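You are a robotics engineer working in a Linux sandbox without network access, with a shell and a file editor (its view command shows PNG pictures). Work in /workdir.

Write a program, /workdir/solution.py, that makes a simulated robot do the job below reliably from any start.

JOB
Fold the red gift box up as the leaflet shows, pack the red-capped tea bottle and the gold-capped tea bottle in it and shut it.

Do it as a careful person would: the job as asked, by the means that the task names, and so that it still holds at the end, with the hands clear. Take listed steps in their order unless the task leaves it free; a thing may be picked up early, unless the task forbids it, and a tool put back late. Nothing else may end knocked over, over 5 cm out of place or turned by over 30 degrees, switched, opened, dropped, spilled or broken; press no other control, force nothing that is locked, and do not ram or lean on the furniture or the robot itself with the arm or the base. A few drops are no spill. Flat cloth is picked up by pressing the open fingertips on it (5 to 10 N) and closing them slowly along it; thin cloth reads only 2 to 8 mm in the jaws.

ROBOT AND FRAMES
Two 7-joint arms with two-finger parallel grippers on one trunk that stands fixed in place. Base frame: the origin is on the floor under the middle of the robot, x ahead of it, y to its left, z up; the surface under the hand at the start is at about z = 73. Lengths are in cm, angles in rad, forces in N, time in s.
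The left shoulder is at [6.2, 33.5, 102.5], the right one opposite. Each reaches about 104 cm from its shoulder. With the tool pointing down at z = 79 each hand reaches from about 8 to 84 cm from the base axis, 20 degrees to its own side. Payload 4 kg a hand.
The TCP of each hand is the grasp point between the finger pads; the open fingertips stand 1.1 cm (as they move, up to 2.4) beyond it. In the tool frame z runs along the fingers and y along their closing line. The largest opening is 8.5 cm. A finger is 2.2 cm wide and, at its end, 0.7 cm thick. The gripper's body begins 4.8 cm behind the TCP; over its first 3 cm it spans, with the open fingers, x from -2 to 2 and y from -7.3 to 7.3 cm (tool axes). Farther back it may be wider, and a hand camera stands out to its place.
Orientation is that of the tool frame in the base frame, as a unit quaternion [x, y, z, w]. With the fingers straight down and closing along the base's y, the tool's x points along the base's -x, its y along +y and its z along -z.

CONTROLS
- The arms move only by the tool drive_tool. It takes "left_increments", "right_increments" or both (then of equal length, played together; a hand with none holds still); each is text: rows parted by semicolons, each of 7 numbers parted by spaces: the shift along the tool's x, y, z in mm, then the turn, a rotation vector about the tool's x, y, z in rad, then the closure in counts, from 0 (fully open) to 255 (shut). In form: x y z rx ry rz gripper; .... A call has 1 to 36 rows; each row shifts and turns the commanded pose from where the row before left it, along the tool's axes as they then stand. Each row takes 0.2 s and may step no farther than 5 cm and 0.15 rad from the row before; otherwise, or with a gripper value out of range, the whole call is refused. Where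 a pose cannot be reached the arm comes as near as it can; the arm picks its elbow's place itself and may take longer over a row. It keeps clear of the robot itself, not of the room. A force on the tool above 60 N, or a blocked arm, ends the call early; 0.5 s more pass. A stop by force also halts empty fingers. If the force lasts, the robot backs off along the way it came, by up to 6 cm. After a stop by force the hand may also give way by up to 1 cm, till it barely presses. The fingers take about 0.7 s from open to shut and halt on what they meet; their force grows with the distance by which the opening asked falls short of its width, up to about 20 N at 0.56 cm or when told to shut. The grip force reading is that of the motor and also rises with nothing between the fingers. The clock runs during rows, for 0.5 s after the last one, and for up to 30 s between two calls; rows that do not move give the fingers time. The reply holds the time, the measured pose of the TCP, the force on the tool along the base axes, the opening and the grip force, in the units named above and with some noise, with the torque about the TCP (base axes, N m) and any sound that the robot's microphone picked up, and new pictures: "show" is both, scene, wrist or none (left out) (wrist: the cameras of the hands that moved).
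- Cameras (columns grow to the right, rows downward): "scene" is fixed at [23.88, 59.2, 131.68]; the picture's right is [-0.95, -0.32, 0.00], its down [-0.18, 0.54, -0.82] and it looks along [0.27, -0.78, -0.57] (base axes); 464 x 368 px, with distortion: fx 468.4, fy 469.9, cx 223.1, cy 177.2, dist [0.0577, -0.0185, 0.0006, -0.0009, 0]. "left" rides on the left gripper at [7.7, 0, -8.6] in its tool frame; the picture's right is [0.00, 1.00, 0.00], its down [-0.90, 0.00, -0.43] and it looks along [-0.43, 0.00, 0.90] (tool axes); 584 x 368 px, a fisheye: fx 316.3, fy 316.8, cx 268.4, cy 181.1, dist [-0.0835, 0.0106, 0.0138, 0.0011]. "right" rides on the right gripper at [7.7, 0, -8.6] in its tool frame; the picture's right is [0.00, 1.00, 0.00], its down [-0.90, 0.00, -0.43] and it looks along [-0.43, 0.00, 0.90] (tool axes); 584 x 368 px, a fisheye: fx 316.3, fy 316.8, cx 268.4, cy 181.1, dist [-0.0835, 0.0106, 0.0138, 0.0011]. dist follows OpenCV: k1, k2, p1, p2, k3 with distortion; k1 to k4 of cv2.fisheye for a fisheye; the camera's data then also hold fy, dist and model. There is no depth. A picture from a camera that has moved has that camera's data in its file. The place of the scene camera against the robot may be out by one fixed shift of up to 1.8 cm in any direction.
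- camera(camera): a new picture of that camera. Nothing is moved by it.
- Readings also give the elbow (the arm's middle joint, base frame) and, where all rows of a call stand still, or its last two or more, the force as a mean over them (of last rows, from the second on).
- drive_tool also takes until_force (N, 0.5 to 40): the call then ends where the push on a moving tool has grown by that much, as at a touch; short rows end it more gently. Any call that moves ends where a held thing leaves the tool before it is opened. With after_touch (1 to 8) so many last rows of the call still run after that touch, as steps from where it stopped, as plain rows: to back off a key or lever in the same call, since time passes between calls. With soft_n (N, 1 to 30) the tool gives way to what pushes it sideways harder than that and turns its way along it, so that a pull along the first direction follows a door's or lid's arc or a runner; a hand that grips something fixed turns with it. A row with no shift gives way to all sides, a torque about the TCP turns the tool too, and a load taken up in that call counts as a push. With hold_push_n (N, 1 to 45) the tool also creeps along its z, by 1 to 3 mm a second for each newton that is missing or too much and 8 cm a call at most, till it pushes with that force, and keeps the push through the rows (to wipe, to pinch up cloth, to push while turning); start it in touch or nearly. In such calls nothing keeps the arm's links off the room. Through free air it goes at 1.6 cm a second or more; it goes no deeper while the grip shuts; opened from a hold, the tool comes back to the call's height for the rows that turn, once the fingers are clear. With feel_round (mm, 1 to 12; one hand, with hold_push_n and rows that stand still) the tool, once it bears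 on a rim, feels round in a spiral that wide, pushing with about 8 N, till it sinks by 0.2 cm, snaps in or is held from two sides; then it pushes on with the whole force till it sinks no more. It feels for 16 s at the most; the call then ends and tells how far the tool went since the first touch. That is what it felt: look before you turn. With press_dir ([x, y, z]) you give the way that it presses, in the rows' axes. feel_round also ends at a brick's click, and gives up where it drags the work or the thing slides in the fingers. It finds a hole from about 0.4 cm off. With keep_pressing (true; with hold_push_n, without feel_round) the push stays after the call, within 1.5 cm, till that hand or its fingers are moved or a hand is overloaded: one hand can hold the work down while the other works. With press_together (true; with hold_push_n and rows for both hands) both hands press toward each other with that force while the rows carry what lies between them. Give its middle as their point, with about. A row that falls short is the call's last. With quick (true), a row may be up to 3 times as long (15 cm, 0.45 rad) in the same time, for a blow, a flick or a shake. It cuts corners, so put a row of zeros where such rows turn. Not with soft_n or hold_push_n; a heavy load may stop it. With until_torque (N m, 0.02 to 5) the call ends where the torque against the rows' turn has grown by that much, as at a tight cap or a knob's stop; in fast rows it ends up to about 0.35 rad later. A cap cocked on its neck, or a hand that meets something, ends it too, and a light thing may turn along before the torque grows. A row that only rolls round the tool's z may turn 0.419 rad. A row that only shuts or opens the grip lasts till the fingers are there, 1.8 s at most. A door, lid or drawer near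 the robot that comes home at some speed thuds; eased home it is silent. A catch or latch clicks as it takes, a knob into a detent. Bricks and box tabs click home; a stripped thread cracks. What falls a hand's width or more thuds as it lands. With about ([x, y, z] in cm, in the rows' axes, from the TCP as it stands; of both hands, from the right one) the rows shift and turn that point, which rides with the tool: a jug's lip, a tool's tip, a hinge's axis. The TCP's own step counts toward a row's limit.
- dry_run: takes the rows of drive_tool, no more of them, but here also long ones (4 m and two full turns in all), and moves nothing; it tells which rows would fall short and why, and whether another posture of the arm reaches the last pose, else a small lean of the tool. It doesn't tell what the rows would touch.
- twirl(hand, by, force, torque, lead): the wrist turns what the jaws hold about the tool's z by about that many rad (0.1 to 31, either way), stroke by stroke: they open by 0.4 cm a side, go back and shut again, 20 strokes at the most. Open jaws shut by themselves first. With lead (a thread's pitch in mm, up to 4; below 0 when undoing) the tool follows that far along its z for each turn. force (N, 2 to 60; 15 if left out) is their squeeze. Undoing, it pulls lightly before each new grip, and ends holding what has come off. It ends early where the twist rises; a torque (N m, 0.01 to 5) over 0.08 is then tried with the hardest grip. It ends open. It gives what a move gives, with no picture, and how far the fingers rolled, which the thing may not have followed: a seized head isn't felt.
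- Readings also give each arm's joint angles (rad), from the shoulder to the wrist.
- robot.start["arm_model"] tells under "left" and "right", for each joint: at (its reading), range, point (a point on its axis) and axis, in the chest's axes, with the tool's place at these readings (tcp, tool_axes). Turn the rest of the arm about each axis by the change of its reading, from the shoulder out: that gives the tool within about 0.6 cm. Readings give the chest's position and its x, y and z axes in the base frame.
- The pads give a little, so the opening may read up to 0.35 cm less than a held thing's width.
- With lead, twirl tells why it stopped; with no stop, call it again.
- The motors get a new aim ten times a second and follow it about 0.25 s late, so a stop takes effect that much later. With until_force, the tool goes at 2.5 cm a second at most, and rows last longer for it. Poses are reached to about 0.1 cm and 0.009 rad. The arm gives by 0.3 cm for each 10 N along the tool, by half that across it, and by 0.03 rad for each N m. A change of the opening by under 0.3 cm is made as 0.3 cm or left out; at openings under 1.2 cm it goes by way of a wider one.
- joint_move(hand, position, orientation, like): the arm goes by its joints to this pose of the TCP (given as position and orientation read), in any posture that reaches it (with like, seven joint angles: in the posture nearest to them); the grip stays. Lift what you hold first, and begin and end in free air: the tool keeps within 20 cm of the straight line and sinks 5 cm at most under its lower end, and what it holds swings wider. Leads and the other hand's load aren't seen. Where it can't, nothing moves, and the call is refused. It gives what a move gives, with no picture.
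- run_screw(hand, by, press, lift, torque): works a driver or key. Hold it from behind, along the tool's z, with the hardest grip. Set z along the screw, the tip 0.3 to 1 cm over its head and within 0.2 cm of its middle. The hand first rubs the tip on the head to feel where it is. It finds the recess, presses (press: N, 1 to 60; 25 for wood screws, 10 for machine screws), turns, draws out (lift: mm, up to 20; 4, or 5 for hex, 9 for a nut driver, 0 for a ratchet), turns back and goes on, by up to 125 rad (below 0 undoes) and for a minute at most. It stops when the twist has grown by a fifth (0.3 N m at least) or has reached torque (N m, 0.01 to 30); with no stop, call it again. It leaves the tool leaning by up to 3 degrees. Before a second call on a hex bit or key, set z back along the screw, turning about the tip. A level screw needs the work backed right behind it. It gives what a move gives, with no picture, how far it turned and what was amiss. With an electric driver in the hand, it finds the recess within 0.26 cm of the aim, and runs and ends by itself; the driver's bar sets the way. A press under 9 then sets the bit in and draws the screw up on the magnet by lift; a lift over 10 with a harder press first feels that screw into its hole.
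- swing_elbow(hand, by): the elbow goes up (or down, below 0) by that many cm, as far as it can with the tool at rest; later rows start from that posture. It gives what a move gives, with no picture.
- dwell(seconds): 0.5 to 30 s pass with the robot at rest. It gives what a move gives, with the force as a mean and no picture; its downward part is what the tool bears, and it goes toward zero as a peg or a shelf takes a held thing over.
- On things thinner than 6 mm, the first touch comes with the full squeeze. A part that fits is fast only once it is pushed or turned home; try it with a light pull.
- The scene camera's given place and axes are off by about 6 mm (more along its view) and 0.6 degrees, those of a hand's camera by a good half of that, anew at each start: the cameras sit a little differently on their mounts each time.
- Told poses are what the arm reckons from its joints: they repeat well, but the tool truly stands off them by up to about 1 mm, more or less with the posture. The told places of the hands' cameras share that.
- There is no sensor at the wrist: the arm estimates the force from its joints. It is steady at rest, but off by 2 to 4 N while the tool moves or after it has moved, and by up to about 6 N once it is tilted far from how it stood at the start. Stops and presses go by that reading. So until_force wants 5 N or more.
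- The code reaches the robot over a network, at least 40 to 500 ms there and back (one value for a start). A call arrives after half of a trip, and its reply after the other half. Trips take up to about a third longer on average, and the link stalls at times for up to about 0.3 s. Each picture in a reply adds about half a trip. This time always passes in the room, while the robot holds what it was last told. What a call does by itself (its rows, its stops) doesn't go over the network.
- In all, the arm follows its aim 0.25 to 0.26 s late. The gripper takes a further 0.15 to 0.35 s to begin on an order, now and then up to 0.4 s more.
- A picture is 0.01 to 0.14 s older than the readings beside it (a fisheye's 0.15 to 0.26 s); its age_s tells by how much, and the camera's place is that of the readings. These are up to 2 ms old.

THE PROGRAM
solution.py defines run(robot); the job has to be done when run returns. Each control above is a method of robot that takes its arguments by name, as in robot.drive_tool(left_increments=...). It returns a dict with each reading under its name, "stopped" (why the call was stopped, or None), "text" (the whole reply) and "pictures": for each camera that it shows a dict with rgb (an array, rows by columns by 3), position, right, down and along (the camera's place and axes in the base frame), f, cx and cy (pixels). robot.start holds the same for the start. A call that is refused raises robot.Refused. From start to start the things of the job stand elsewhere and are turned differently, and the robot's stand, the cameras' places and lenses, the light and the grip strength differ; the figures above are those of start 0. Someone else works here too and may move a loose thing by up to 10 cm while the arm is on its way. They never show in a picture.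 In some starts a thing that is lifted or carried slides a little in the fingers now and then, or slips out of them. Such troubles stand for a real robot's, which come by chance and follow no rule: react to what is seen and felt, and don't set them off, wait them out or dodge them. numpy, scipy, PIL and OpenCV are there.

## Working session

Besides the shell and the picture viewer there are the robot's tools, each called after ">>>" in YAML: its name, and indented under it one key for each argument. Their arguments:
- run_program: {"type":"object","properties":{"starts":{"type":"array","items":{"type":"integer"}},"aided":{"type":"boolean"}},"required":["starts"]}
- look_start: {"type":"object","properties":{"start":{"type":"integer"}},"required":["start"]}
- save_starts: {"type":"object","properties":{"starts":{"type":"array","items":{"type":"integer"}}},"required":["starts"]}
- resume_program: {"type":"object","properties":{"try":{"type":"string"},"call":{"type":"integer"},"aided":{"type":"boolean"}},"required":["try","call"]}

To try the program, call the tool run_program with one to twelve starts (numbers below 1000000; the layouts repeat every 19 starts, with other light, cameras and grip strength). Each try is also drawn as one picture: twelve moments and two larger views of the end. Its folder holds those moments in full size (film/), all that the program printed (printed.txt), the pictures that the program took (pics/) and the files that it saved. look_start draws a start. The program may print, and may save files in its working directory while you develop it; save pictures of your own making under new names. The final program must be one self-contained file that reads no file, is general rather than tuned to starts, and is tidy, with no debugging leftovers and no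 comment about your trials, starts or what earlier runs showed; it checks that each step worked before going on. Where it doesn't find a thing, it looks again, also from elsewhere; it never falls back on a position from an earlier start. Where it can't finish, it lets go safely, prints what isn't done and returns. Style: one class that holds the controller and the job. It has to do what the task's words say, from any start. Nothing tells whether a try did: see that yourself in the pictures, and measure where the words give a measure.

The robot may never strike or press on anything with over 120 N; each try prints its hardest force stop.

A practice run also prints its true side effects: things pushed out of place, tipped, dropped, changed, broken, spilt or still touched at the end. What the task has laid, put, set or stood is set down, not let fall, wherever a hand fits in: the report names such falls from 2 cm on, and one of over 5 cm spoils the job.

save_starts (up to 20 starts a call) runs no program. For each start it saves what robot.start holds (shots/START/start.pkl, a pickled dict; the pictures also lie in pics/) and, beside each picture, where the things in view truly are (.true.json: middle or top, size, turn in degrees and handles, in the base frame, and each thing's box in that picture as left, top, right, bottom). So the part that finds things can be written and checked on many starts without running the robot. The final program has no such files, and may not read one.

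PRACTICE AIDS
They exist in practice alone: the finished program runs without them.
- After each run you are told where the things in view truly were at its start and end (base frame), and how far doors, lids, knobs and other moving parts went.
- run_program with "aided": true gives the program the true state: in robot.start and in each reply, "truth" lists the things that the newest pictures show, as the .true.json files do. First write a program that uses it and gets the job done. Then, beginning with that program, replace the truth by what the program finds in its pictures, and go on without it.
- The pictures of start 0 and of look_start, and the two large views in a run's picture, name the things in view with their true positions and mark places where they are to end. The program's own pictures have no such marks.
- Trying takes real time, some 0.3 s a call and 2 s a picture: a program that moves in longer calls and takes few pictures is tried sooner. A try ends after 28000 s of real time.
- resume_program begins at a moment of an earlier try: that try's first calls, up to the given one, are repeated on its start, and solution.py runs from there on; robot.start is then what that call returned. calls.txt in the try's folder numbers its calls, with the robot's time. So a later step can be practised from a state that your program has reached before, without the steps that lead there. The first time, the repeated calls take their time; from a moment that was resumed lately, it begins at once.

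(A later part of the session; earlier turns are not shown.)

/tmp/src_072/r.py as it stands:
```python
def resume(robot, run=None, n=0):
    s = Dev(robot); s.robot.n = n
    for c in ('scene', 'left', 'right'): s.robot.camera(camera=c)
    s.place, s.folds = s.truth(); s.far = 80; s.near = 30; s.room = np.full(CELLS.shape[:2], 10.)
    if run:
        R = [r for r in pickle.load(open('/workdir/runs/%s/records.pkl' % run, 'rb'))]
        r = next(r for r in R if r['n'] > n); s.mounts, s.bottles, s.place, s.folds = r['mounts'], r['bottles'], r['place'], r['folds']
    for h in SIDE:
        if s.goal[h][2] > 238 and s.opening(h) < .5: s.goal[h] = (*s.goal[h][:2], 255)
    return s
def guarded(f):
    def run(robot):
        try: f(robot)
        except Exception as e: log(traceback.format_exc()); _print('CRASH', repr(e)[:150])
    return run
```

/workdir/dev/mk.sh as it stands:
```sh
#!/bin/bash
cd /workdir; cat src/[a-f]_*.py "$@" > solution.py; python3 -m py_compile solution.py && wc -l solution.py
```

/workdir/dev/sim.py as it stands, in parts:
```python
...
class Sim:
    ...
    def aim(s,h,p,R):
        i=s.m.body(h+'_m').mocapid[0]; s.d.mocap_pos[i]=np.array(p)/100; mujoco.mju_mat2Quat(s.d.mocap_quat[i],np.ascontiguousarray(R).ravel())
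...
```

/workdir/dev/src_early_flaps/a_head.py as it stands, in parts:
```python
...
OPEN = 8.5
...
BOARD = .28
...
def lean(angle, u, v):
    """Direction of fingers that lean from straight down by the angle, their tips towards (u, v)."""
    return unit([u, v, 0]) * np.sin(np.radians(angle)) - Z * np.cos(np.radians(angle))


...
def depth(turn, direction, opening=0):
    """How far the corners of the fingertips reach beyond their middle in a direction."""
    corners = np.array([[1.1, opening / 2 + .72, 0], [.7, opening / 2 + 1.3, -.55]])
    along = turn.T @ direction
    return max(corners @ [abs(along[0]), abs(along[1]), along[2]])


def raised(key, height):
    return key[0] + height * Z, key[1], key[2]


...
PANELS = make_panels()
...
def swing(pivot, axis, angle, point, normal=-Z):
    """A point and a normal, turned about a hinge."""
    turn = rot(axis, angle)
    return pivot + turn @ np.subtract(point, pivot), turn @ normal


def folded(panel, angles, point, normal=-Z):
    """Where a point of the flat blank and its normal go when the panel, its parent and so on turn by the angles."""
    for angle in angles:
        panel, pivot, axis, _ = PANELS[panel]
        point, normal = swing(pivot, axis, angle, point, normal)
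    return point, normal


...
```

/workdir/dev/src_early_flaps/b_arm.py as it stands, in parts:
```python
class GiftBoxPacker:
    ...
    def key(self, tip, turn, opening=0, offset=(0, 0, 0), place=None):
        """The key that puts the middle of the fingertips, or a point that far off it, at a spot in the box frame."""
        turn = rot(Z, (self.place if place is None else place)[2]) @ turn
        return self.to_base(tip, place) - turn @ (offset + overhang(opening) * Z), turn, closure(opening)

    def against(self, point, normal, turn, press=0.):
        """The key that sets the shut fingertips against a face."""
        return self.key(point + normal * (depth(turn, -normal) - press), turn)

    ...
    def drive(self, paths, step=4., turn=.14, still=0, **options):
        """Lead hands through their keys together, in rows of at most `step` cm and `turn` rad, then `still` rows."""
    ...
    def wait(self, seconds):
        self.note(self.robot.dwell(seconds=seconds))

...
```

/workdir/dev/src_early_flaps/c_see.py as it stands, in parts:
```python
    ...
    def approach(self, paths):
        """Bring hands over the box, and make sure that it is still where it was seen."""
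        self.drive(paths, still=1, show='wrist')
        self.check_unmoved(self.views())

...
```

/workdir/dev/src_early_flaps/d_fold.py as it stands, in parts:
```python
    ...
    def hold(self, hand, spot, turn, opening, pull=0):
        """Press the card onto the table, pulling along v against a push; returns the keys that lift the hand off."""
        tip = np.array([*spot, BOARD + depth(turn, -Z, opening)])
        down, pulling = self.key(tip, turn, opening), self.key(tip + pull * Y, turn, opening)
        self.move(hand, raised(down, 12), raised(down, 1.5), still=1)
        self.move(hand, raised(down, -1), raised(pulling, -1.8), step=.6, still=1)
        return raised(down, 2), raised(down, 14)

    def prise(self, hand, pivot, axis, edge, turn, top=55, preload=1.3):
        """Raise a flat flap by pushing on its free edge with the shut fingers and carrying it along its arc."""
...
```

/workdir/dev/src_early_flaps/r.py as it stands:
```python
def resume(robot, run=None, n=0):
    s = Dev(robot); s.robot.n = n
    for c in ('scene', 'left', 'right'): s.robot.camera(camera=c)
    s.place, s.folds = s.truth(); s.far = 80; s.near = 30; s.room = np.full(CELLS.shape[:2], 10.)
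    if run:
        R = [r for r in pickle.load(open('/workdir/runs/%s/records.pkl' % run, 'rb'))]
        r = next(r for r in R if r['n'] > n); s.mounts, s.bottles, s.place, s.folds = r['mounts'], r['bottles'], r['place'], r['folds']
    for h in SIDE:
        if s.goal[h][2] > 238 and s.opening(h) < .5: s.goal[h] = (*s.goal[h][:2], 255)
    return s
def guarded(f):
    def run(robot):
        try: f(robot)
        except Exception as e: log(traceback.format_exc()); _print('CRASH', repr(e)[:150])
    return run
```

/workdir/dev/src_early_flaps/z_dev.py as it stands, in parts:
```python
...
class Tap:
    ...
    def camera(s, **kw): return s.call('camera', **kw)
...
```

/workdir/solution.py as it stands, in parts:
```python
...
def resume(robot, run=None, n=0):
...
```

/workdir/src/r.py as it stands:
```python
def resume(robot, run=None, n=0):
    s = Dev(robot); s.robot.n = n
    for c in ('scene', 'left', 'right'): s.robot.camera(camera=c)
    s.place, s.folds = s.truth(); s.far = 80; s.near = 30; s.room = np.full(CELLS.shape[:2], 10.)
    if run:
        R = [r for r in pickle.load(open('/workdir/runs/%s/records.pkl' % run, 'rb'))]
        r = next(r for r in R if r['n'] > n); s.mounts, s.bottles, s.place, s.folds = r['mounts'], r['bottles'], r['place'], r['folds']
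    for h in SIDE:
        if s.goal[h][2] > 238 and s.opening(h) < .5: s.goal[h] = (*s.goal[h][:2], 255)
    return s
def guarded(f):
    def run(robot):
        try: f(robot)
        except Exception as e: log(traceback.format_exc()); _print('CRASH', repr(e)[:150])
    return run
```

```bash
cd /workdir && ls pics | head; ls runs/077_start893/pics | head -20; ls /tmp/*.png 2>/dev/null | head -40; cat dev/sum.py; cat dev/mont.py; cat /tmp/r.py
```

```text
a.png
lay.png
leaf.png
m.png
m1.png
m2.png
m_left.png
m_right.png
s.png
000_left.json
000_left.png
000_right.json
000_right.png
000_scene.json
000_scene.png
009_left.json
009_left.png
009_right.json
009_right.png
015_left.json
015_left.png
015_right.json
015_right.png
022_left.json
022_left.png
022_right.json
022_right.png
028_left.json
028_left.png
/tmp/a.png
import sys,glob,re,collections
for d in sorted(glob.glob('/workdir/runs/%s*'%sys.argv[1]),key=lambda d:int(d.split('start')[-1])):
    L=open(d+'/log.txt').read().split('\n'); st=collections.Counter(); last=None; st2={}
    for l in L:
        m=re.match(r'\[(\d+) (\d+)s\] (\w+):(\d+)',l)
        if m: st[m[3]]+=1; last=m
        for k,v in re.findall(r'(\w+)=(-?\d+)\b',l.split('|')[-1]): st2[k]=v
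    short=[(L[i-1].split(']')[0][1:].split()[0],L[i-1].split('] ')[1].split()[0],re.sub(r' \(1 is at the shoulder\)| at its end|row \d+: ','',l.split('(',1)[1])[:60]) for i,l in enumerate(L) if 'out of reach' in l and '] ' in L[i-1]]
    print(d.split('/')[-1],L[0][:14] if 'TUCK' in L[0]+L[1] else '',last[1],'calls',last[2]+'s','prise',st['prise']//6,'latch',st['latch_wall'],'lid',st2.get('lid'),'tuck',st2.get('tuck'),'tops',st2.get('Ltop'),st2.get('Rtop'),'short',len(short),short[:3])
    for l in open(d+'/printed.txt').read().split('\n')[:6]:
        if l: print('      ',l[:200])
import sys
from PIL import Image, ImageDraw
out,cols,scale=sys.argv[1],int(sys.argv[2]),float(sys.argv[3])
fs=sys.argv[4:]
ims=[Image.open(f).convert('RGB') for f in fs]
ims=[i.resize((int(i.width*scale),int(i.height*scale)),Image.BICUBIC) for i in ims]
w=max(i.width for i in ims);h=max(i.height for i in ims)
W=Image.new('RGB',(w*cols,h*((len(ims)+cols-1)//cols)))
d=ImageDraw.Draw(W)
for k,i in enumerate(ims):
    W.paste(i,((k%cols)*w,(k//cols)*h)); d.text(((k%cols)*w+3,(k//cols)*h+2),fs[k].split('/')[-1],fill=(0,255,255))
W.save(out)
@guarded
def run(robot):
    s = resume(robot, '077_start893', 377); hand = 'left'
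    s.goal[hand] = (*s.goal[hand][:2], closure(.9))
    s.astride(hand, 2, 1.8)
    s.astride(hand, 1, 1.8)
    s.astride(hand, .4, 1.8)
    s.wait(3)
    s.astride(hand, 2.8, 4)
    s.astride(hand, 9, 4, v=-4, step=4, still=0)
    s.wait(20)
    s.robot.camera(camera='left')
    log(s.robot.true['left wall top']['now'], s.robot.true['left inner wall']['now'])
```

View /workdir/pics/leaf.png

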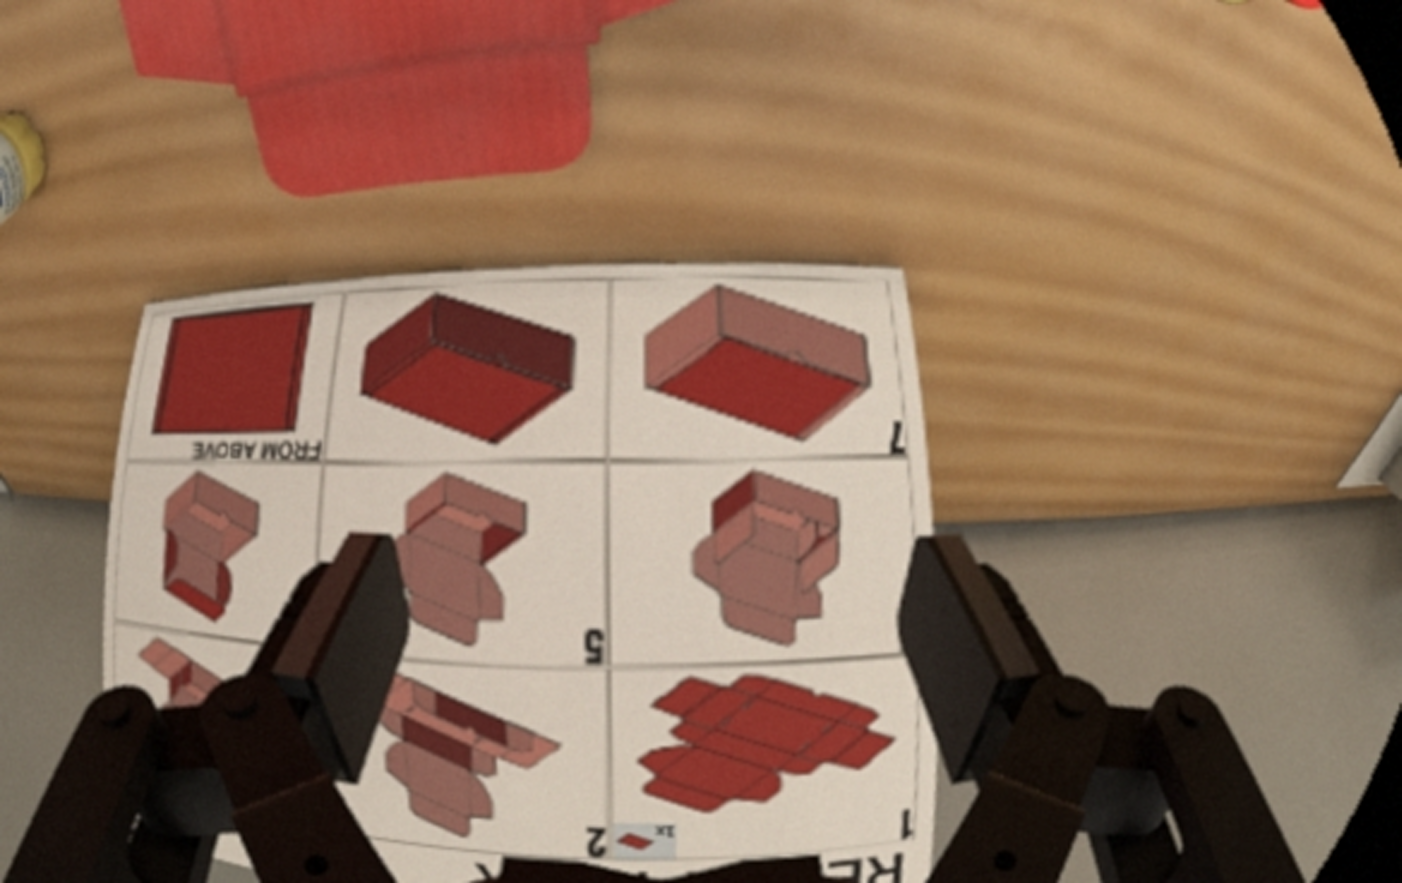

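```bash
cd /workdir && sed -n '/^\[89 /,/^\[110 /p' runs/077_start893/log.txt | cut -c1-150; head -30 dev/sim.py; cat > /tmp/r.py <<'EOF'
@guarded
def run(robot):
    s = resume(robot, '077_start893', 89)
    holding = aim(0, lean(30, 0, 1))
    s.approach({'left': [s.key([-14, 30, 14], aim(0))], 'right': [s.key([6, 0, 20], holding, OPEN)]})
    off = s.hold('right', (-2, 3), holding, OPEN, pull=.3)
    mv = s.move
    def move(hand, *keys, **o): mv(hand, *keys, show='scene', **o)
    s.move = move
    s.prise('left', *PANELS['back wall'][1:3], (-3.5, 32.5), aim(0), top=45)
    s.wait(3)
    s.move('left', s.key([-3.5, 32, 16], aim(0)))
EOF
dev/mk.sh src/z_dev.py src/r.py /tmp/r.py
```

```text
[89 243s] take:571 L(-17.4 -4.5 31.6) F(-1 1 -0) J4=2.38 R(17.5 2.7 32.4) F(0 3 1) | 
    V box 29.5,6.0,270.0 err 0.02 -0.14 -0.0 agree 0.77
[90 247s] approach:596 L(-14.0 30.0 14.0) F(-1 1 1) R(6.0 8.1 20.1) F(1 2 0) | 
    V hover shift 0.00 gain 1.000
[91 250s] hold:635 R(-2.0 18.3 2.3) F(-0 2 -0) | 
[92 252s] hold:636 R(-2.1 18.4 0.7) F(9 -8 30) | 
[93 254s] prise:647 L(-3.5 34.8 1.0) F(-0 0 1) | 
[94 257s] prise:648 L(-3.5 33.6 0.4) F(2 17 -0) | tuck=4
[95 258s] prise:649 L(-3.6 33.6 0.8) F(-0 14 0) | tuck=8
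[96 260s] prise:650 L(-3.5 34.5 0.4) F(-0 1 1) | tuck=1
[97 262s] prise:651 L(-3.6 33.6 0.5) F(2 20 1) | tuck=6
[98 264s] prise:653 L(-3.6 33.5 1.0) F(1 18 2) | tuck=10
[99 265s] prise:653 L(-3.6 33.3 1.9) F(-0 16 3) | tuck=19
[100 267s] prise:653 L(-3.6 32.9 2.8) F(0 16 4) | tuck=28
[101 268s] prise:653 L(-3.6 32.4 3.6) F(-1 12 4) | tuck=37
[102 270s] prise:653 L(-3.6 31.8 4.3) F(-0 11 4) | tuck=47
[103 271s] prise:653 L(-3.6 31.0 5.0) F(-2 8 4) | tuck=56
[104 273s] prise:653 L(-3.6 30.2 5.4) F(-2 5 3) | tuck=66
M tuck 4d/0.18/17N 8d/0.19/14N 1d/-0.13/1N 6d/0.28/20N 10d/0.25/18N 19d/0.26/16N 28d/0.24/16N 37d/0.23/12N 47d/0.21/11N 56d/0.22/8N 66d/0.28/5N
[105 277s] crease:665 L(-7.0 22.8 3.2) F(-1 4 3) | tuck=145
[106 284s] crease:666 | 
[107 287s] crease:668 L(-7.0 31.5 14.0) F(-1 1 1) | tuck=85
[108 290s] crease_tuck:731 L(-16.0 26.0 18.0) F(-1 2 -0) R(-2.0 18.3 14.8) F(0 1 1) | 
[109 293s] rise:336 L(-17.4 3.9 31.6) F(-2 1 -1) R(17.6 11.2 32.5) F(-1 3 2) | 
[110 296s] straighten:343 L(-17.4 3.9 31.6) F(-0 -0 0) | 
"""My own rough model of the cell, for planning clearances offline."""
import numpy as np, mujoco, pickle, json, cv2, sys, os
from scipy.spatial import ConvexHull
from scipy.spatial.transform import Rotation as Rot
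sys.path.insert(0,'/workdir/dev')
from kin import Arm
from PIL import Image
HANDS=('left','right')
PAR=dict(mu_f=.4,mu_t=.4,mu_b=.4,k=.15,yld=25,fl=0.002,dens=.06,hull=True,bm=.3,lim=None)
T=.28
def s_(v): return ' '.join('%.5f'%x for x in np.ravel(v))
class Model:
    def __init__(s,par): s.assets=[]; s.n=0; s.par=par
    def mesh(s,V,attr=''):
        s.n+=1; s.assets.append('<mesh name="m%d" vertex="%s"/>'%(s.n,s_(np.array(V)/100)))
        return '<geom type="mesh" mesh="m%d" %s/>'%(s.n,attr)
    def box(s,lo,hi,attr=''):
        lo,hi=np.array(lo,float),np.array(hi,float)
        return '<geom type="box" pos="%s" size="%s" %s/>'%(s_((lo+hi)/200),s_(abs(hi-lo)/200),attr)
    def hand(s,h,i):
        A='class="hand%d"'%i
        def disc(y,z,r,x): return [(a*x,y+r*np.cos(t),z+r*np.sin(t)) for a in(-1,1) for t in np.arange(8)*np.pi/4+np.pi/8]
        ring=lambda r,z:[(r*np.cos(t),r*np.sin(t),z) for t in np.arange(10)*np.pi/5]
        x='<body name="%s" gravcomp="1"><freejoint name="%s"/><inertial pos="0 0 0" mass="2" diaginertia=".02 .02 .02"/><site name="%s_tcp"/>'%(h,h,h)
        x+=s.mesh(ring(3.75,-10.2)+ring(3.75,-14)+[(a*1.6,b*2.3,-4.9) for a in(-1,1) for b in(-1,1)]+[(a*1.6,b*4.2,-8.2) for a in(-1,1) for b in(-1,1)],A+' name="%s_palm"'%h)
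        x+=s.mesh(ring(3.9,-14)+ring(4.2,-33),A+' name="%s_wrist" rgba=".8 .8 .8 1"'%h)
        x+=s.box([-5.6,-1.7,-12.4],[-3,1.7,-8.4],A+' name="%s_plug"'%h)
        x+=s.mesh([(a,b*1.3,c) for a,c in((6.3,-9.1),(8.6,-8.0),(9.9,-10.8),(7.7,-11.9),(3.7,-12.8),(3.7,-11.6)) for b in(-1,1)],A+' name="%s_cam"'%h)
        x+=s.mesh([(a,b*4.5,c) for a,c in((3,-15),(8.5,-16),(8.5,-19),(3,-22)) for b in(-1,1)],A+' name="%s_vis" rgba=".8 .8 .8 1"'%h)
        for sd,q in(('a','1 0 0 0'),('b','0 0 0 1')):
1340 solution.py
```

>>> resume_program:
  try: "077_start893"
  call: 89
  aided: true

```text
start 893: the program ran to its end; ended at 290 s after 20 calls; force stops 0; side effects: gift box is still touched; picture: runs/079_start893/film.png
truly, at the start (base frame, cm): red gift box middle [31.9, -11.8, 73.1], turned -88.0 degrees; red-capped tea bottle middle [47.5, 17.4, 80.3], turned -165.0 degrees; red gift box inside top [32.3, -11.8, 73.3], turned -88.0 degrees; gold-capped tea bottle middle [58.3, -36.6, 80.3], turned 162.0 degrees; gold bottle cap middle [58.3, -36.6, 87.2], turned 162.0 degrees; red bottle cap middle [47.5, 17.4, 87.2], turned -165.0 degrees; red gift box left lid wing middle [51.6, -0.1, 73.1], turned to 0.0 degrees (shut 90.0, open 0.0); red gift box right back ear middle [42.3, -23.8, 73.1], turned to 0.0 degrees (shut 90.0, open 0.0); red gift box right lid wing middle [52.4, -22.1, 73.1], turned to 0.0 degrees (shut 90.0, open 0.0); red gift box right inner wall middle [32.7, -32.1, 73.1], turned to 0.0 degrees (shut 90.0, open 0.0); red gift box left back ear middle [41.4, 0.9, 73.1], turned to 0.0 degrees (shut 90.0, open 0.0); red gift box right wall top middle [32.5, -28.5, 73.1], turned to 0.0 degrees (shut 90.0, open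 0.0); red gift box right outer wall middle [32.4, -24.8, 73.1], turned to 0.0 degrees (shut 90.0, open 0.0); red gift box left inner wall middle [31.1, 8.5, 73.1], turned to 0.0 degrees (shut 90.0, open 0.0); red gift box lid middle [51.8, -11.1, 73.1], turned to -0.0 degrees (shut 90.0, open 0.0); red gift box left wall top middle [31.3, 4.9, 73.1], turned to 0.0 degrees (shut 90.0, open 0.0)
truly, at the end (base frame, cm): red gift box middle [29.3, 6.2, 73.1], turned -89.0 degrees; red-capped tea bottle middle [63.0, 45.1, 80.3], turned -165.0 degrees; red gift box inside top [29.7, 6.2, 73.3], turned -89.0 degrees; gold-capped tea bottle middle [62.8, -45.1, 80.3], turned 161.0 degrees; red gift box back wall middle [39.4, 6.3, 73.1], turned to -0.0 degrees (shut 90.0, open 0.0); red gift box front wall middle [22.0, 6.1, 76.4], turned to 78.5 degrees (shut 90.0, open 0.0); red gift box left outer wall middle [29.2, 19.2, 73.2], turned to 0.1 degrees (shut 90.0, open 0.0); red gift box left back ear middle [39.1, 18.6, 73.2], turned to 0.2 degrees (shut 90.0, open 0.0); red gift box left front ear middle [21.8, 18.4, 76.3], turned to -0.9 degrees (shut 90.0, open 0.0); red gift box left wall top middle [29.1, 22.9, 73.2], turned to -0.0 degrees (shut 90.0, open 0.0); red gift box right outer wall middle [29.4, -6.8, 73.2], turned to 0.3 degrees (shut 90.0, open 0.0); red gift box tuck flap middle [58.5, 6.5, 76.1], turned to 0.7 degrees (shut 90.0, open 0.0); red gift box right back ear middle [39.4, -6.0, 73.2], turned to 0.2 degrees (shut 90.0, open 0.0); red gift box lid middle [49.1, 6.4, 74.3], turned to 10.5 degrees (shut 90.0, open 0.0); red gift box right front ear middle [22.0, -6.2, 76.3], turned to -0.9 degrees (shut 90.0, open 0.0); red gift box left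 inner wall middle [29.1, 26.5, 73.2], turned to -0.0 degrees (shut 90.0, open 0.0)
truly, parts that move: red gift box left lid wing turns from 90 (shut) to 0 (open) degrees: 0 at the start, 0 to 0.2 on the way, 0.2 at the end; red gift box right back ear turns from 90 (shut) to 0 (open) degrees: 0 at the start, 0 to 0.2 on the way, 0.2 at the end; red gift box right lid wing turns from 90 (shut) to 0 (open) degrees: 0 at the start, 0 to 0 on the way, 0 at the end; red gift box right inner wall turns from 90 (shut) to 0 (open) degrees: 0 at the start, 0 to 0 on the way, 0 at the end; red gift box left back ear turns from 90 (shut) to 0 (open) degrees: 0 at the start, 0 to 0.2 on the way, 0.2 at the end; red gift box right wall top turns from 90 (shut) to 0 (open) degrees: 0 at the start, 0 to 0 on the way, 0 at the end; red gift box right outer wall turns from 90 (shut) to 0 (open) degrees: 0 at the start, 0 to 0.3 on the way, 0.3 at the end; red gift box left inner wall turns from 90 (shut) to 0 (open) degrees: 0 at the start, 0 to 0 on the way, -0 at the end
```

```bash
cd /workdir && cat runs/079_start893/log.txt | cut -c1-150
```

```text
[90 0s] resume:1316 | @29.5,6.1,-90 fwall=79 gol@62.8,-45.1,80.3 red@63.0,45.1,80.3
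   ! taken
[91 0s] resume:1316 | 
   ! taken
[92 0s] resume:1316 | 
   ! taken
[93 248s] approach:596 L(-14.0 29.9 13.8) F(-1 2 0) R(5.9 -0.0 20.0) F(1 3 2) | 
    V hover shift 0.00 gain 1.000
[94 250s] hold:635 R(-2.0 2.9 2.3) F(1 2 1) | 
[95 253s] hold:636 R(-2.1 3.0 0.8) F(10 -5 35) | 
[96 255s] prise:647 L(-3.5 34.7 0.9) F(-1 2 1) | 
[97 258s] prise:648 L(-3.7 33.5 0.2) F(-1 16 1) | 
[98 260s] prise:649 L(-3.7 33.5 0.7) F(-0 16 -0) | lid=2
[99 261s] prise:650 L(-3.5 34.3 0.3) F(0 3 0) | lid=0
[100 264s] prise:651 L(-3.7 33.4 0.3) F(-1 19 1) | @29.3,6.2,-89
[101 265s] prise:653 L(-3.7 33.4 0.8) F(-2 20 1) | lid=3
[102 268s] prise:653 L(-3.7 32.9 4.0) F(-2 15 3) | lid=10 tuck=8
[103 272s] prise:653 L(-3.7 31.9 7.2) F(-4 14 3) | bwall=2 lid=17 tuck=11
[104 275s] prise:653 L(-3.7 30.6 10.1) F(-2 7 4) | lid=25
[105 278s] prise:653 L(-3.6 28.8 13.0) F(-2 5 1) | bwall=7 lid=31 tuck=8
[106 281s] prise:653 L(-3.5 26.9 15.7) F(-1 3 -0) | bwall=13 lid=34 tuck=6
[107 285s] prise:653 L(-3.6 24.6 18.2) F(-1 1 -0) | bwall=-0 lid=10 tuck=1
[108 288s] run:1339 | 
[109 290s] run:1340 L(-3.5 31.9 15.9) F(0 0 1) | 
```

```bash
cd /workdir && cat > /tmp/r.py <<'EOF'
@guarded
def run(robot):
    s = resume(robot, '077_start893', 89)
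    holding = aim(0, lean(30, 0, 1))
    s.approach({'left': [s.key([-14, 30, 14], aim(0))], 'right': [s.key([6, 0, 20], holding, OPEN)]})
    off = s.hold('right', (-2, 0), holding, OPEN, pull=.3)
    pivot, axis = PANELS['back wall'][1:3]
    s.prise('left', pivot, axis, (-3.5, 32.5), aim(0), top=12)
    mv = s.move
    def move(hand, *keys, **o): mv(hand, *keys, show='scene', **o)
    s.move = move
    def edge(angle):
        r = np.interp(angle, [12, 45, 85], [25.6, 23.5, 22])
        return s.key(swing(pivot, axis, angle, (-3.5, 6.7 + r, 0))[0] + [0, np.interp(angle, [12, 45], [0, 1.1]), 0], aim(0))
    for a in (20, 28, 36, 45, 55, 65, 75, 85): s.move('left', edge(a), step=.7)
    s.wait(4)
    s.move('left', *map(edge, (70, 55, 45)), s.key([-3.5, 32, 18], aim(0)))
    s.wait(2); robot.camera(camera='scene'); s.robot.camera(camera='scene')
EOF
dev/mk.sh src/z_dev.py src/r.py /tmp/r.py
```

```text
1346 solution.py
```

>>> resume_program:
  try: "077_start893"
  call: 89
  aided: true

```text
start 893: the program ran to its end; ended at 300 s after 31 calls; force stops 0; side effects: gift box is still touched; picture: runs/080_start893/film.png
truly, at the start (base frame, cm): red gift box middle [31.9, -11.8, 73.1], turned -88.0 degrees; red-capped tea bottle middle [47.5, 17.4, 80.3], turned -165.0 degrees; red gift box inside top [32.3, -11.8, 73.3], turned -88.0 degrees; gold-capped tea bottle middle [58.3, -36.6, 80.3], turned 162.0 degrees; gold bottle cap middle [58.3, -36.6, 87.2], turned 162.0 degrees; red bottle cap middle [47.5, 17.4, 87.2], turned -165.0 degrees; red gift box left lid wing middle [51.6, -0.1, 73.1], turned to 0.0 degrees (shut 90.0, open 0.0); red gift box right back ear middle [42.3, -23.8, 73.1], turned to 0.0 degrees (shut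 90.0, open 0.0); red gift box right lid wing middle [52.4, -22.1, 73.1], turned to 0.0 degrees (shut 90.0, open 0.0); red gift box right inner wall middle [32.7, -32.1, 73.1], turned to 0.0 degrees (shut 90.0, open 0.0); red gift box left back ear middle [41.4, 0.9, 73.1], turned to 0.0 degrees (shut 90.0, open 0.0); red gift box right wall top middle [32.5, -28.5, 73.1], turned to 0.0 degrees (shut 90.0, open 0.0); red gift box right outer wall middle [32.4, -24.8, 73.1], turned to 0.0 degrees (shut 90.0, open 0.0); red gift box left inner wall middle [31.1, 8.5, 73.1], turned to 0.0 degrees (shut 90.0, open 0.0); red gift box lid middle [51.8, -11.1, 73.1], turned to -0.0 degrees (shut 90.0, open 0.0); red gift box left wall top middle [31.3, 4.9, 73.1], turned to 0.0 degrees (shut 90.0, open 0.0)
truly, at the end (base frame, cm): red gift box middle [29.4, 6.2, 73.1], turned -90.0 degrees; red-capped tea bottle middle [63.0, 45.1, 80.3], turned -165.0 degrees; red gift box inside top [29.8, 6.2, 73.3], turned -90.0 degrees; gold-capped tea bottle middle [62.8, -45.1, 80.3], turned 161.0 degrees; red gift box front wall middle [22.0, 6.1, 76.4], turned to 78.5 degrees (shut 90.0, open 0.0); red gift box back wall middle [39.5, 6.3, 73.1], turned to -0.0 degrees (shut 90.0, open 0.0); red gift box left outer wall middle [29.3, 19.2, 73.2], turned to 0.1 degrees (shut 90.0, open 0.0); red gift box left front ear middle [21.9, 18.4, 76.3], turned to -0.9 degrees (shut 90.0, open 0.0); red gift box left back ear middle [39.2, 18.6, 73.2], turned to 0.1 degrees (shut 90.0, open 0.0); red gift box left wall top middle [29.2, 22.9, 73.2], turned to -0.0 degrees (shut 90.0, open 0.0); red gift box right outer wall middle [29.5, -6.8, 73.2], turned to 0.5 degrees (shut 90.0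, open 0.0); red gift box tuck flap middle [57.8, 6.4, 78.8], turned to 0.9 degrees (shut 90.0, open 0.0); red gift box right front ear middle [22.1, -6.2, 76.3], turned to -0.9 degrees (shut 90.0, open 0.0); red gift box right back ear middle [39.4, -6.0, 73.2], turned to 0.3 degrees (shut 90.0, open 0.0); red gift box left inner wall middle [29.2, 26.5, 73.2], turned to -0.0 degrees (shut 90.0, open 0.0); red gift box right wall top middle [29.5, -10.5, 73.2], turned to 0.0 degrees (shut 90.0, open 0.0)
truly, parts that move: red gift box left lid wing turns from 90 (shut) to 0 (open) degrees: 0 at the start, 0 to 0.2 on the way, 0.2 at the end; red gift box right back ear turns from 90 (shut) to 0 (open) degrees: 0 at the start, 0 to 0.3 on the way, 0.3 at the end; red gift box right lid wing turns from 90 (shut) to 0 (open) degrees: 0 at the start, 0 to 0 on the way, 0 at the end; red gift box right inner wall turns from 90 (shut) to 0 (open) degrees: 0 at the start, 0 to 0 on the way, 0 at the end; red gift box left back ear turns from 90 (shut) to 0 (open) degrees: 0 at the start, 0 to 0.2 on the way, 0.1 at the end; red gift box right wall top turns from 90 (shut) to 0 (open) degrees: 0 at the start, 0 to 0 on the way, 0 at the end; red gift box right outer wall turns from 90 (shut) to 0 (open) degrees: 0 at the start, 0 to 0.5 on the way, 0.5 at the end; red gift box left inner wall turns from 90 (shut) to 0 (open) degrees: 0 at the start, 0 to 0 on the way, -0 at the end
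```

```bash
cd /workdir && tail -n +9 runs/080_start893/log.txt | cut -c1-150
```

```text
[94 250s] hold:635 R(-2.1 -0.1 2.3) F(0 1 -0) | 
[95 253s] hold:636 R(-2.1 0.0 0.8) F(9 -5 37) | 
[96 255s] prise:647 L(-3.5 34.6 0.8) F(-1 2 1) | 
[97 258s] prise:648 L(-3.7 33.6 0.2) F(-1 17 2) | 
[98 259s] prise:649 L(-3.7 33.5 0.7) F(1 18 2) | lid=2
[99 261s] prise:650 L(-3.5 34.3 0.3) F(1 1 0) | lid=0
[100 263s] prise:651 L(-3.7 33.5 0.3) F(-0 20 1) | @29.4,6.2,-89
[101 264s] prise:653 L(-3.8 33.4 0.8) F(0 20 0) | lid=3
[102 266s] prise:653 L(-3.8 33.4 1.6) F(-1 18 1) | lid=5
[103 267s] prise:653 L(-3.8 33.2 2.6) F(-1 19 2) | lid=7 tuck=5
[104 268s] prise:653 L(-3.8 33.1 3.4) F(-1 19 3) | lid=8 tuck=7
[105 270s] prise:653 L(-3.8 32.9 4.2) F(-2 15 2) | lid=10 tuck=9
[106 271s] prise:653 L(-3.7 32.7 5.0) F(-1 15 4) | lid=13 tuck=10
[107 272s] prise:653 L(-3.8 32.5 5.8) F(-2 16 3) | 
[108 274s] run:1343 L(-3.8 31.1 8.9) F(-2 11 4) | lid=24 tuck=12
[109 276s] run:1343 L(-3.7 29.3 11.7) F(-3 8 6) | lid=36 tuck=10
[110 278s] run:1343 L(-3.7 27.1 14.2) F(-1 6 2) | lid=45 tuck=8
[111 280s] run:1343 L(-3.7 24.5 16.6) F(-2 4 4) | bwall=4 lid=52
[112 282s] run:1343 L(-3.5 21.0 18.9) F(-1 3 1) | bwall=12 lid=55 tuck=6
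[113 285s] run:1343 L(-3.5 17.4 20.6) F(-1 2 1) | bwall=-0 lid=20
[114 287s] run:1343 L(-3.5 13.6 21.6) F(0 0 0) | 
[115 289s] run:1343 L(-3.5 9.7 21.9) F(0 1 0) | 
[116 294s] run:1344 | @29.4,6.2,-90
[117 297s] run:1345 L(-3.5 31.9 17.8) F(-1 1 1) | tuck=1
[118 300s] run:1346 | 
[119 300s] run:1346 | 
   ! taken
```

```bash
cd /workdir && cat > /tmp/r.py <<'EOF'
@guarded
def run(robot):
    s = resume(robot, '077_start893', 89)
    holding = aim(0, lean(30, 0, 1))
    s.approach({'left': [s.key([-14, 30, 14], aim(0))], 'right': [s.key([6, 8, 20], holding, OPEN)]})
    off = s.hold('right', (-2, 18.3), holding, OPEN, pull=.3)
    s.prise('left', *PANELS['tuck'][1:3], (-3.5, 32.5), aim(0), top=50)
    s.wait(3)
    s.move('left', s.key([-3.5, 32.6, 2], aim(0)), s.key([-3.5, 34, 2], aim(0)), s.key([-3.5, 33, 12], aim(0)), step=1)
    s.move('right', *off, show='scene')
    holding, u = aim(0, lean(46, -1, -.25)), -2
    s.drive({'left': [s.key([u, 33, 12], aim(0))], 'right': [s.key([18, -1, 18], holding)]})
    off = s.hold('right', (14, 0), holding, 0)
    pivot, axis = PANELS['back wall'][1:3]
    mv = s.move
    def move(hand, *keys, **o): mv(hand, *keys, show='scene', **o)
    s.move = move
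    def edge(angle):
        r = np.interp(angle, [6, 12, 45], [25.3, 24.9, 25.3])
        return s.key(swing(pivot, axis, angle, (u, 6.7 + r, 0))[0] + [0, 1, -2.4], aim(0))
    s.move('left', s.key([u, 34, 2], aim(0)), s.key([u, 34, .3], aim(0)), still=1)
    for a in (6, 8, 12, 18, 24, 30, 38, 46, 55, 65, 75, 85): s.move('left', edge(a), step=.7)
    def face(angle, radius):
        return s.against(*folded('back wall', [angle], (u, 6.7 + radius, 0)), aim(0))
    over = [face(100, 21), face(110, 17), face(120, 15), face(130, 12), face(136, 9)]
    for k in over: s.move('left', k, step=1.5)
    s.wait(6)
    s.move('left', *over[3::-1], edge(85), edge(70), edge(62), step=2.5)
    s.drive({'left': [s.key([-22, 18, 24], aim(0))], 'right': [off[0], s.key([22, -1, 18], holding)]}, show='scene')
EOF
dev/mk.sh src/z_dev.py src/r.py /tmp/r.py
```

```text
1357 solution.py
```

>>> resume_program:
  try: "077_start893"
  call: 89
  aided: true

```text
start 893: the program ran to its end; ended at 338 s after 45 calls; force stops 0; side effects: none; picture: runs/081_start893/film.png
truly, at the start (base frame, cm): red gift box middle [31.9, -11.8, 73.1], turned -88.0 degrees; red-capped tea bottle middle [47.5, 17.4, 80.3], turned -165.0 degrees; red gift box inside top [32.3, -11.8, 73.3], turned -88.0 degrees; gold-capped tea bottle middle [58.3, -36.6, 80.3], turned 162.0 degrees; gold bottle cap middle [58.3, -36.6, 87.2], turned 162.0 degrees; red bottle cap middle [47.5, 17.4, 87.2], turned -165.0 degrees; red gift box left lid wing middle [51.6, -0.1, 73.1], turned to 0.0 degrees (shut 90.0, open 0.0); red gift box right back ear middle [42.3, -23.8, 73.1], turned to 0.0 degrees (shut 90.0, open 0.0); red gift box right lid wing middle [52.4, -22.1, 73.1],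 turned to 0.0 degrees (shut 90.0, open 0.0); red gift box right inner wall middle [32.7, -32.1, 73.1], turned to 0.0 degrees (shut 90.0, open 0.0); red gift box left back ear middle [41.4, 0.9, 73.1], turned to 0.0 degrees (shut 90.0, open 0.0); red gift box right wall top middle [32.5, -28.5, 73.1], turned to 0.0 degrees (shut 90.0, open 0.0); red gift box right outer wall middle [32.4, -24.8, 73.1], turned to 0.0 degrees (shut 90.0, open 0.0); red gift box left inner wall middle [31.1, 8.5, 73.1], turned to 0.0 degrees (shut 90.0, open 0.0); red gift box lid middle [51.8, -11.1, 73.1], turned to -0.0 degrees (shut 90.0, open 0.0); red gift box left wall top middle [31.3, 4.9, 73.1], turned to 0.0 degrees (shut 90.0, open 0.0)
truly, at the end (base frame, cm): red gift box middle [29.5, 6.1, 73.2], turned -89.0 degrees; red-capped tea bottle middle [63.0, 45.1, 80.3], turned -165.0 degrees; red gift box inside top [29.9, 6.1, 73.3], turned -89.0 degrees; gold-capped tea bottle middle [62.8, -45.1, 80.3], turned 161.0 degrees; red gift box right inner wall middle [29.7, -14.2, 73.2], turned to -0.0 degrees (shut 90.0, open 0.0); red gift box right wall top middle [29.7, -10.6, 73.2], turned to 0.8 degrees (shut 90.0, open 0.0); red gift box right front ear middle [22.2, -6.3, 76.3], turned to -0.9 degrees (shut 90.0, open 0.0); red gift box right outer wall middle [29.6, -6.9, 73.2], turned to -0.0 degrees (shut 90.0, open 0.0); red gift box left lid wing middle [48.1, 17.3, 79.0], turned to 0.2 degrees (shut 90.0, open 0.0); red gift box right back ear middle [39.3, -6.1, 74.5], turned to 0.0 degrees (shut 90.0, open 0.0); red bottle cap middle [63.0, 45.1, 87.2], turned -165.0 degrees; red gift box tuck flap middle [54.1, 6.3, 85.1], turned to 55.3 degrees (shut 90.0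, open 0.0); red gift box right lid wing middle [48.3, -4.8, 79.0], turned to 0.1 degrees (shut 90.0, open 0.0); red gift box left back ear middle [39.0, 18.5, 74.5], turned to 0.2 degrees (shut 90.0, open 0.0); red gift box front wall middle [22.1, 6.0, 76.4], turned to 78.6 degrees (shut 90.0, open 0.0); red gift box lid middle [48.1, 6.3, 79.0], turned to 4.3 degrees (shut 90.0, open 0.0)
truly, parts that move: red gift box left lid wing turns from 90 (shut) to 0 (open) degrees: 0 at the start, 0 to 0.2 on the way, 0.2 at the end; red gift box right back ear turns from 90 (shut) to 0 (open) degrees: 0 at the start, 0 to 0 on the way, 0 at the end; red gift box right lid wing turns from 90 (shut) to 0 (open) degrees: 0 at the start, 0 to 0.1 on the way, 0.1 at the end; red gift box right inner wall turns from 90 (shut) to 0 (open) degrees: 0 at the start, 0 to 0 on the way, -0 at the end; red gift box left back ear turns from 90 (shut) to 0 (open) degrees: 0 at the start, 0 to 0.2 on the way, 0.2 at the end; red gift box right wall top turns from 90 (shut) to 0 (open) degrees: 0 at the start, 0 to 0.8 on the way, 0.8 at the end; red gift box right outer wall turns from 90 (shut) to 0 (open) degrees: 0 at the start, -0.1 to 0.1 on the way, -0 at the end; red gift box left inner wall turns from 90 (shut) to 0 (open) degrees: 0 at the start, 0 to 0 on the way, -0 at the end
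```

```bash
cd /workdir && tail -n +21 runs/081_start893/log.txt | cut -c1-150
```

```text
[106 271s] prise:653 L(-3.7 31.4 4.6) F(-2 9 6) | tuck=52
[107 272s] prise:653 L(-3.6 30.6 5.1) F(-2 10 5) | tuck=61
[108 276s] run:1336 | 
[109 281s] run:1337 L(-3.5 32.9 11.9) F(-1 2 2) | tuck=25
[110 283s] run:1338 R(-2.1 18.2 14.9) F(2 2 -2) | @29.5,6.1,-90
[111 286s] run:1340 L(-2.0 32.9 12.0) F(-1 2 1) R(18.0 -1.0 18.0) F(-1 4 2) | 
[112 288s] hold:635 R(14.0 -0.1 2.4) F(-1 4 4) J4=2.34 | 
[113 291s] hold:636 R(14.0 -0.0 0.7) F(5 3 48) J4=2.33 | 
[114 292s] run:1349 L(-2.0 33.8 0.3) F(-1 2 1) | 
[115 294s] run:1350 L(-2.0 33.0 0.5) F(-0 4 2) | tuck=27
[116 295s] run:1350 L(-2.0 32.6 1.2) F(0 3 1) | @29.5,6.1,-89 tuck=34
[117 296s] run:1350 L(-2.0 31.9 2.8) F(-1 4 1) | lid=2 tuck=41
[118 298s] run:1350 L(-2.0 31.3 5.4) F(0 3 1) | bwall=5 lid=5
[119 300s] run:1350 L(-2.0 30.5 7.8) F(1 1 -0) | bwall=8 lid=8
[120 302s] run:1350 L(-2.0 29.4 10.2) F(-1 2 1) | bwall=11 lid=10
[121 304s] run:1350 L(-2.1 27.5 13.1) F(-0 3 1) | bwall=16 lid=13 tuck=43
[122 306s] run:1350 L(-2.0 25.2 15.9) F(-2 3 1) | bwall=23 tuck=46
[123 308s] run:1350 L(-2.0 22.2 18.4) F(-1 3 0) | bwall=32 tuck=48
[124 310s] run:1350 L(-2.0 18.4 20.7) F(2 3 1) | bwall=42 tuck=50
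[125 312s] run:1350 L(-2.0 14.3 22.3) F(0 1 3) | bwall=53
[126 315s] run:1350 L(-2.0 9.9 23.0) F(-1 1 1) | bwall=64 tuck=53
[127 316s] run:1354 L(-2.0 4.1 21.2) F(0 3 4) | bwall=76 lid=15 tuck=74
[128 319s] run:1354 L(-2.0 1.9 16.6) F(0 1 1) | bwall=24 lid=4
[129 320s] run:1354 L(-2.1 0.0 13.7) F(1 2 0) | 
[130 322s] run:1354 L(-2.1 -0.4 10.0) F(-1 2 1) | 
[131 323s] run:1354 L(-2.0 0.7 7.1) F(1 1 0) | 
[132 330s] run:1355 | 
[133 335s] run:1356 L(-2.0 19.6 20.0) F(1 1 0) | tuck=55
[134 338s] run:1357 L(-22.0 17.9 23.9) F(1 1 -0) R(22.0 -1.1 18.0) F(0 5 1) | 
```

```bash
cd /workdir && cat > /tmp/r.py <<'EOF'
@guarded
def run(robot):
    s = resume(robot, '077_start893', 89); s.robot.n = 113; s.folds['tuck'] = 25
    holding, u = aim(0, lean(46, -1, -.25)), -2
    tip = np.array([14, 0, BOARD + depth(holding, -Z, 0)]); down = s.key(tip, holding, 0); off = raised(down, 2), raised(down, 14)
    s.goal['right'] = raised(down, -1.8)
    pivot, axis = PANELS['back wall'][1:3]
    mv = s.move
    def move(hand, *keys, **o): mv(hand, *keys, show='scene', **o)
    s.move = move
    def edge(angle):
        return s.key(swing(pivot, axis, angle, (u, 31.8, 0))[0] + [0, .8, -3.9], aim(0))
    s.move('left', s.key([u, 34, 2], aim(0)), s.key([u, 34, .3], aim(0)), still=1)
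    for a in (9.5, 12, 18, 24, 30, 38, 46, 55, 65, 75, 85): s.move('left', edge(a), step=.7)
    def face(angle, radius):
        return s.against(*folded('back wall', [angle], (u, 6.7 + radius, 0)), aim(0))
    over = [face(80, 18), face(92, 17), face(105, 17), face(120, 15), face(130, 12), face(136, 9)]
    for k in over: s.move('left', k, step=1.5)
    s.wait(6)
    s.move('left', *over[4::-1], edge(62), edge(55), step=2.5)
    s.drive({'left': [s.key([-22, 18, 24], aim(0))], 'right': [off[0], s.key([22, -1, 18], holding)]}, show='scene')
EOF
dev/mk.sh src/z_dev.py src/r.py /tmp/r.py; sed -n 20,26p runs/081_start893/calls.txt | cut -c1-100; wc -l runs/081_start893/calls.txt; grep -n "hold" runs/081_start893/log.txt | cut -c1-80; tail -25 runs/081_start893/calls.txt | cut -c1-60
```

```text
1349 solution.py
20 76.0 s drive_tool
21 77.9 s drive_tool
22 80.4 s drive_tool
23 82.3 s drive_tool
24 83.5 s drive_tool
25 86.0 s drive_tool
26 87.4 s drive_tool
134 runs/081_start893/calls.txt
9:[94 250s] hold:635 R(-2.1 18.2 2.3) F(1 2 0) | 
10:[95 253s] hold:636 R(-2.2 18.4 0.8) F(7 -7 30) | 
27:[112 288s] hold:635 R(14.0 -0.1 2.4) F(-1 4 4) J4=2.34 | 
28:[113 291s] hold:636 R(14.0 -0.0 0.7) F(5 3 48) J4=2.33 | 
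110 282.7 s drive_tool
111 286.4 s drive_tool
112 288.3 s drive_tool
113 290.6 s drive_tool
114 292.4 s drive_tool
115 293.7 s drive_tool
116 295.0 s drive_tool
117 296.4 s drive_tool
118 298.1 s drive_tool
119 299.9 s drive_tool
120 301.6 s drive_tool
121 303.6 s drive_tool
122 305.8 s drive_tool
123 307.9 s drive_tool
124 310.1 s drive_tool
125 312.4 s drive_tool
126 314.6 s drive_tool
127 316.5 s drive_tool
128 318.9 s drive_tool
129 320.4 s drive_tool
130 321.9 s drive_tool
131 323.3 s drive_tool
132 330.2 s dwell
133 335.1 s drive_tool
134 338.1 s drive_tool
```

>>> resume_program:
  try: "081_start893"
  call: 113
  aided: true

```text
start 893: the program ran to its end; ended at 339 s after 24 calls; force stops 0; side effects: none; picture: runs/082_start893/film.png
truly, at the start (base frame, cm): red gift box middle [31.9, -11.8, 73.1], turned -88.0 degrees; red-capped tea bottle middle [47.5, 17.4, 80.3], turned -165.0 degrees; red gift box inside top [32.3, -11.8, 73.3], turned -88.0 degrees; gold-capped tea bottle middle [58.3, -36.6, 80.3], turned 162.0 degrees; gold bottle cap middle [58.3, -36.6, 87.2], turned 162.0 degrees; red bottle cap middle [47.5, 17.4, 87.2], turned -165.0 degrees; red gift box left lid wing middle [51.6, -0.1, 73.1], turned to 0.0 degrees (shut 90.0, open 0.0); red gift box right back ear middle [42.3, -23.8, 73.1], turned to 0.0 degrees (shut 90.0, open 0.0); red gift box right lid wing middle [52.4, -22.1, 73.1], turned to 0.0 degrees (shut 90.0, open 0.0); red gift box right inner wall middle [32.7, -32.1, 73.1], turned to 0.0 degrees (shut 90.0, open 0.0); red gift box left back ear middle [41.4, 0.9, 73.1], turned to 0.0 degrees (shut 90.0, open 0.0); red gift box right wall top middle [32.5, -28.5, 73.1], turned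 to 0.0 degrees (shut 90.0, open 0.0); red gift box right outer wall middle [32.4, -24.8, 73.1], turned to 0.0 degrees (shut 90.0, open 0.0); red gift box left inner wall middle [31.1, 8.5, 73.1], turned to 0.0 degrees (shut 90.0, open 0.0); red gift box lid middle [51.8, -11.1, 73.1], turned to -0.0 degrees (shut 90.0, open 0.0); red gift box left wall top middle [31.3, 4.9, 73.1], turned to 0.0 degrees (shut 90.0, open 0.0)
truly, at the end (base frame, cm): red gift box middle [29.5, 6.1, 73.2], turned -89.0 degrees; red-capped tea bottle middle [63.0, 45.1, 80.3], turned -165.0 degrees; red gift box inside top [29.9, 6.1, 73.3], turned -89.0 degrees; gold-capped tea bottle middle [62.8, -45.1, 80.3], turned 161.0 degrees; red gift box right inner wall middle [29.7, -14.2, 73.2], turned to -0.0 degrees (shut 90.0, open 0.0); red gift box right lid wing middle [41.2, -4.8, 82.0], turned to -1.3 degrees (shut 90.0, open 0.0); red gift box right wall top middle [29.6, -10.6, 73.2], turned to 0.8 degrees (shut 90.0, open 0.0); red gift box right front ear middle [22.2, -6.3, 76.3], turned to -0.9 degrees (shut 90.0, open 0.0); red gift box left lid wing middle [40.9, 17.2, 82.0], turned to -1.3 degrees (shut 90.0, open 0.0); red gift box right outer wall middle [29.6, -6.9, 73.2], turned to -0.0 degrees (shut 90.0, open 0.0); red gift box right back ear middle [39.3, -6.1, 74.3], turned to 0.0 degrees (shut 90.0, open 0.0); red gift box tuck flap middle [37.5, 6.2, 90.3], turned to 32.6 degrees (shut 90.0, open 0.0); red bottle cap middle [63.0, 45.1, 87.2], turned -165.0 degrees; red gift box left back ear middle [39.1, 18.5, 74.3], turned to 0.2 degrees (shut 90.0, open 0.0); red gift box lid middle [41.0, 6.2, 81.9], turned to 82.4 degrees (shut 90.0, open 0.0); red gift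 box front wall middle [22.1, 6.0, 76.4], turned to 78.6 degrees (shut 90.0, open 0.0)
truly, parts that move: red gift box left lid wing turns from 90 (shut) to 0 (open) degrees: 0 at the start, -2.1 to 0.2 on the way, -1.3 at the end; red gift box right back ear turns from 90 (shut) to 0 (open) degrees: 0 at the start, 0 to 0 on the way, 0 at the end; red gift box right lid wing turns from 90 (shut) to 0 (open) degrees: 0 at the start, -2.1 to 0.1 on the way, -1.3 at the end; red gift box right inner wall turns from 90 (shut) to 0 (open) degrees: 0 at the start, 0 to 0 on the way, -0 at the end; red gift box left back ear turns from 90 (shut) to 0 (open) degrees: 0 at the start, 0 to 0.2 on the way, 0.2 at the end; red gift box right wall top turns from 90 (shut) to 0 (open) degrees: 0 at the start, 0 to 0.8 on the way, 0.8 at the end; red gift box right outer wall turns from 90 (shut) to 0 (open) degrees: 0 at the start, -0.1 to 0.1 on the way, -0 at the end; red gift box left inner wall turns from 90 (shut) to 0 (open) degrees: 0 at the start, 0 to 0 on the way, -0 at the end
```

```bash
cd /workdir && tail -n +7 runs/082_start893/log.txt | cut -c1-150
```

```text
[114 294s] run:1341 L(-2.1 34.0 0.2) F(-0 1 1) | 
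[115 295s] run:1342 L(-2.0 32.9 0.7) F(1 9 4) | @29.5,6.1,-89 tuck=30
[116 296s] run:1342 L(-2.1 32.3 1.6) F(-1 6 4) | tuck=39
[117 298s] run:1342 L(-2.0 31.4 3.9) F(1 4 2) | bwall=2 lid=4 tuck=45
[118 300s] run:1342 L(-2.0 30.5 6.3) F(2 2 0) | bwall=6 lid=6 tuck=47
[119 302s] run:1342 L(-2.0 29.3 8.6) F(-2 4 0) | bwall=9 lid=9
[120 304s] run:1342 L(-2.0 27.4 11.5) F(-2 3 1) | bwall=14 lid=13 tuck=49
[121 306s] run:1342 L(-2.0 25.1 14.2) F(-0 2 -0) | bwall=22 lid=15
[122 308s] run:1342 L(-2.0 22.1 16.7) F(-1 4 1) | bwall=28 lid=20 tuck=50
[123 311s] run:1342 L(-1.9 18.3 19.0) F(1 3 1) | bwall=32 lid=30 tuck=47
[124 313s] run:1342 L(-1.9 14.2 20.5) F(-2 3 1) | bwall=40 lid=37 tuck=43
[125 315s] run:1342 L(-1.9 9.8 21.3) F(-1 3 2) | bwall=48 lid=41 tuck=42
[126 316s] run:1346 L(-1.9 11.1 17.8) F(0 2 4) | bwall=18 lid=72 tuck=51
[127 318s] run:1346 L(-2.0 7.3 17.3) F(-1 2 4) | bwall=23 lid=82 tuck=48
[128 319s] run:1346 L(-1.9 3.5 16.9) F(-0 3 2) | bwall=34 lid=84 tuck=40
[129 321s] run:1346 L(-2.0 0.1 13.7) F(-0 -0 4) | lid=100
[130 322s] run:1346 L(-2.0 -0.3 10.0) F(0 -1 3) | bwall=19 lid=125 tuck=38
[131 324s] run:1346 L(-1.9 0.8 7.2) F(-0 -1 5) | bwall=27 lid=136 tuck=33
[132 331s] run:1347 | Lwing=-2 Rwing=-2
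[133 335s] run:1348 L(-2.0 22.0 16.7) F(-0 2 1) | bwall=20 lid=82
[134 339s] run:1349 L(-21.9 18.0 24.0) F(-1 2 1) R(21.9 -1.0 18.0) F(-0 3 1) | 
```

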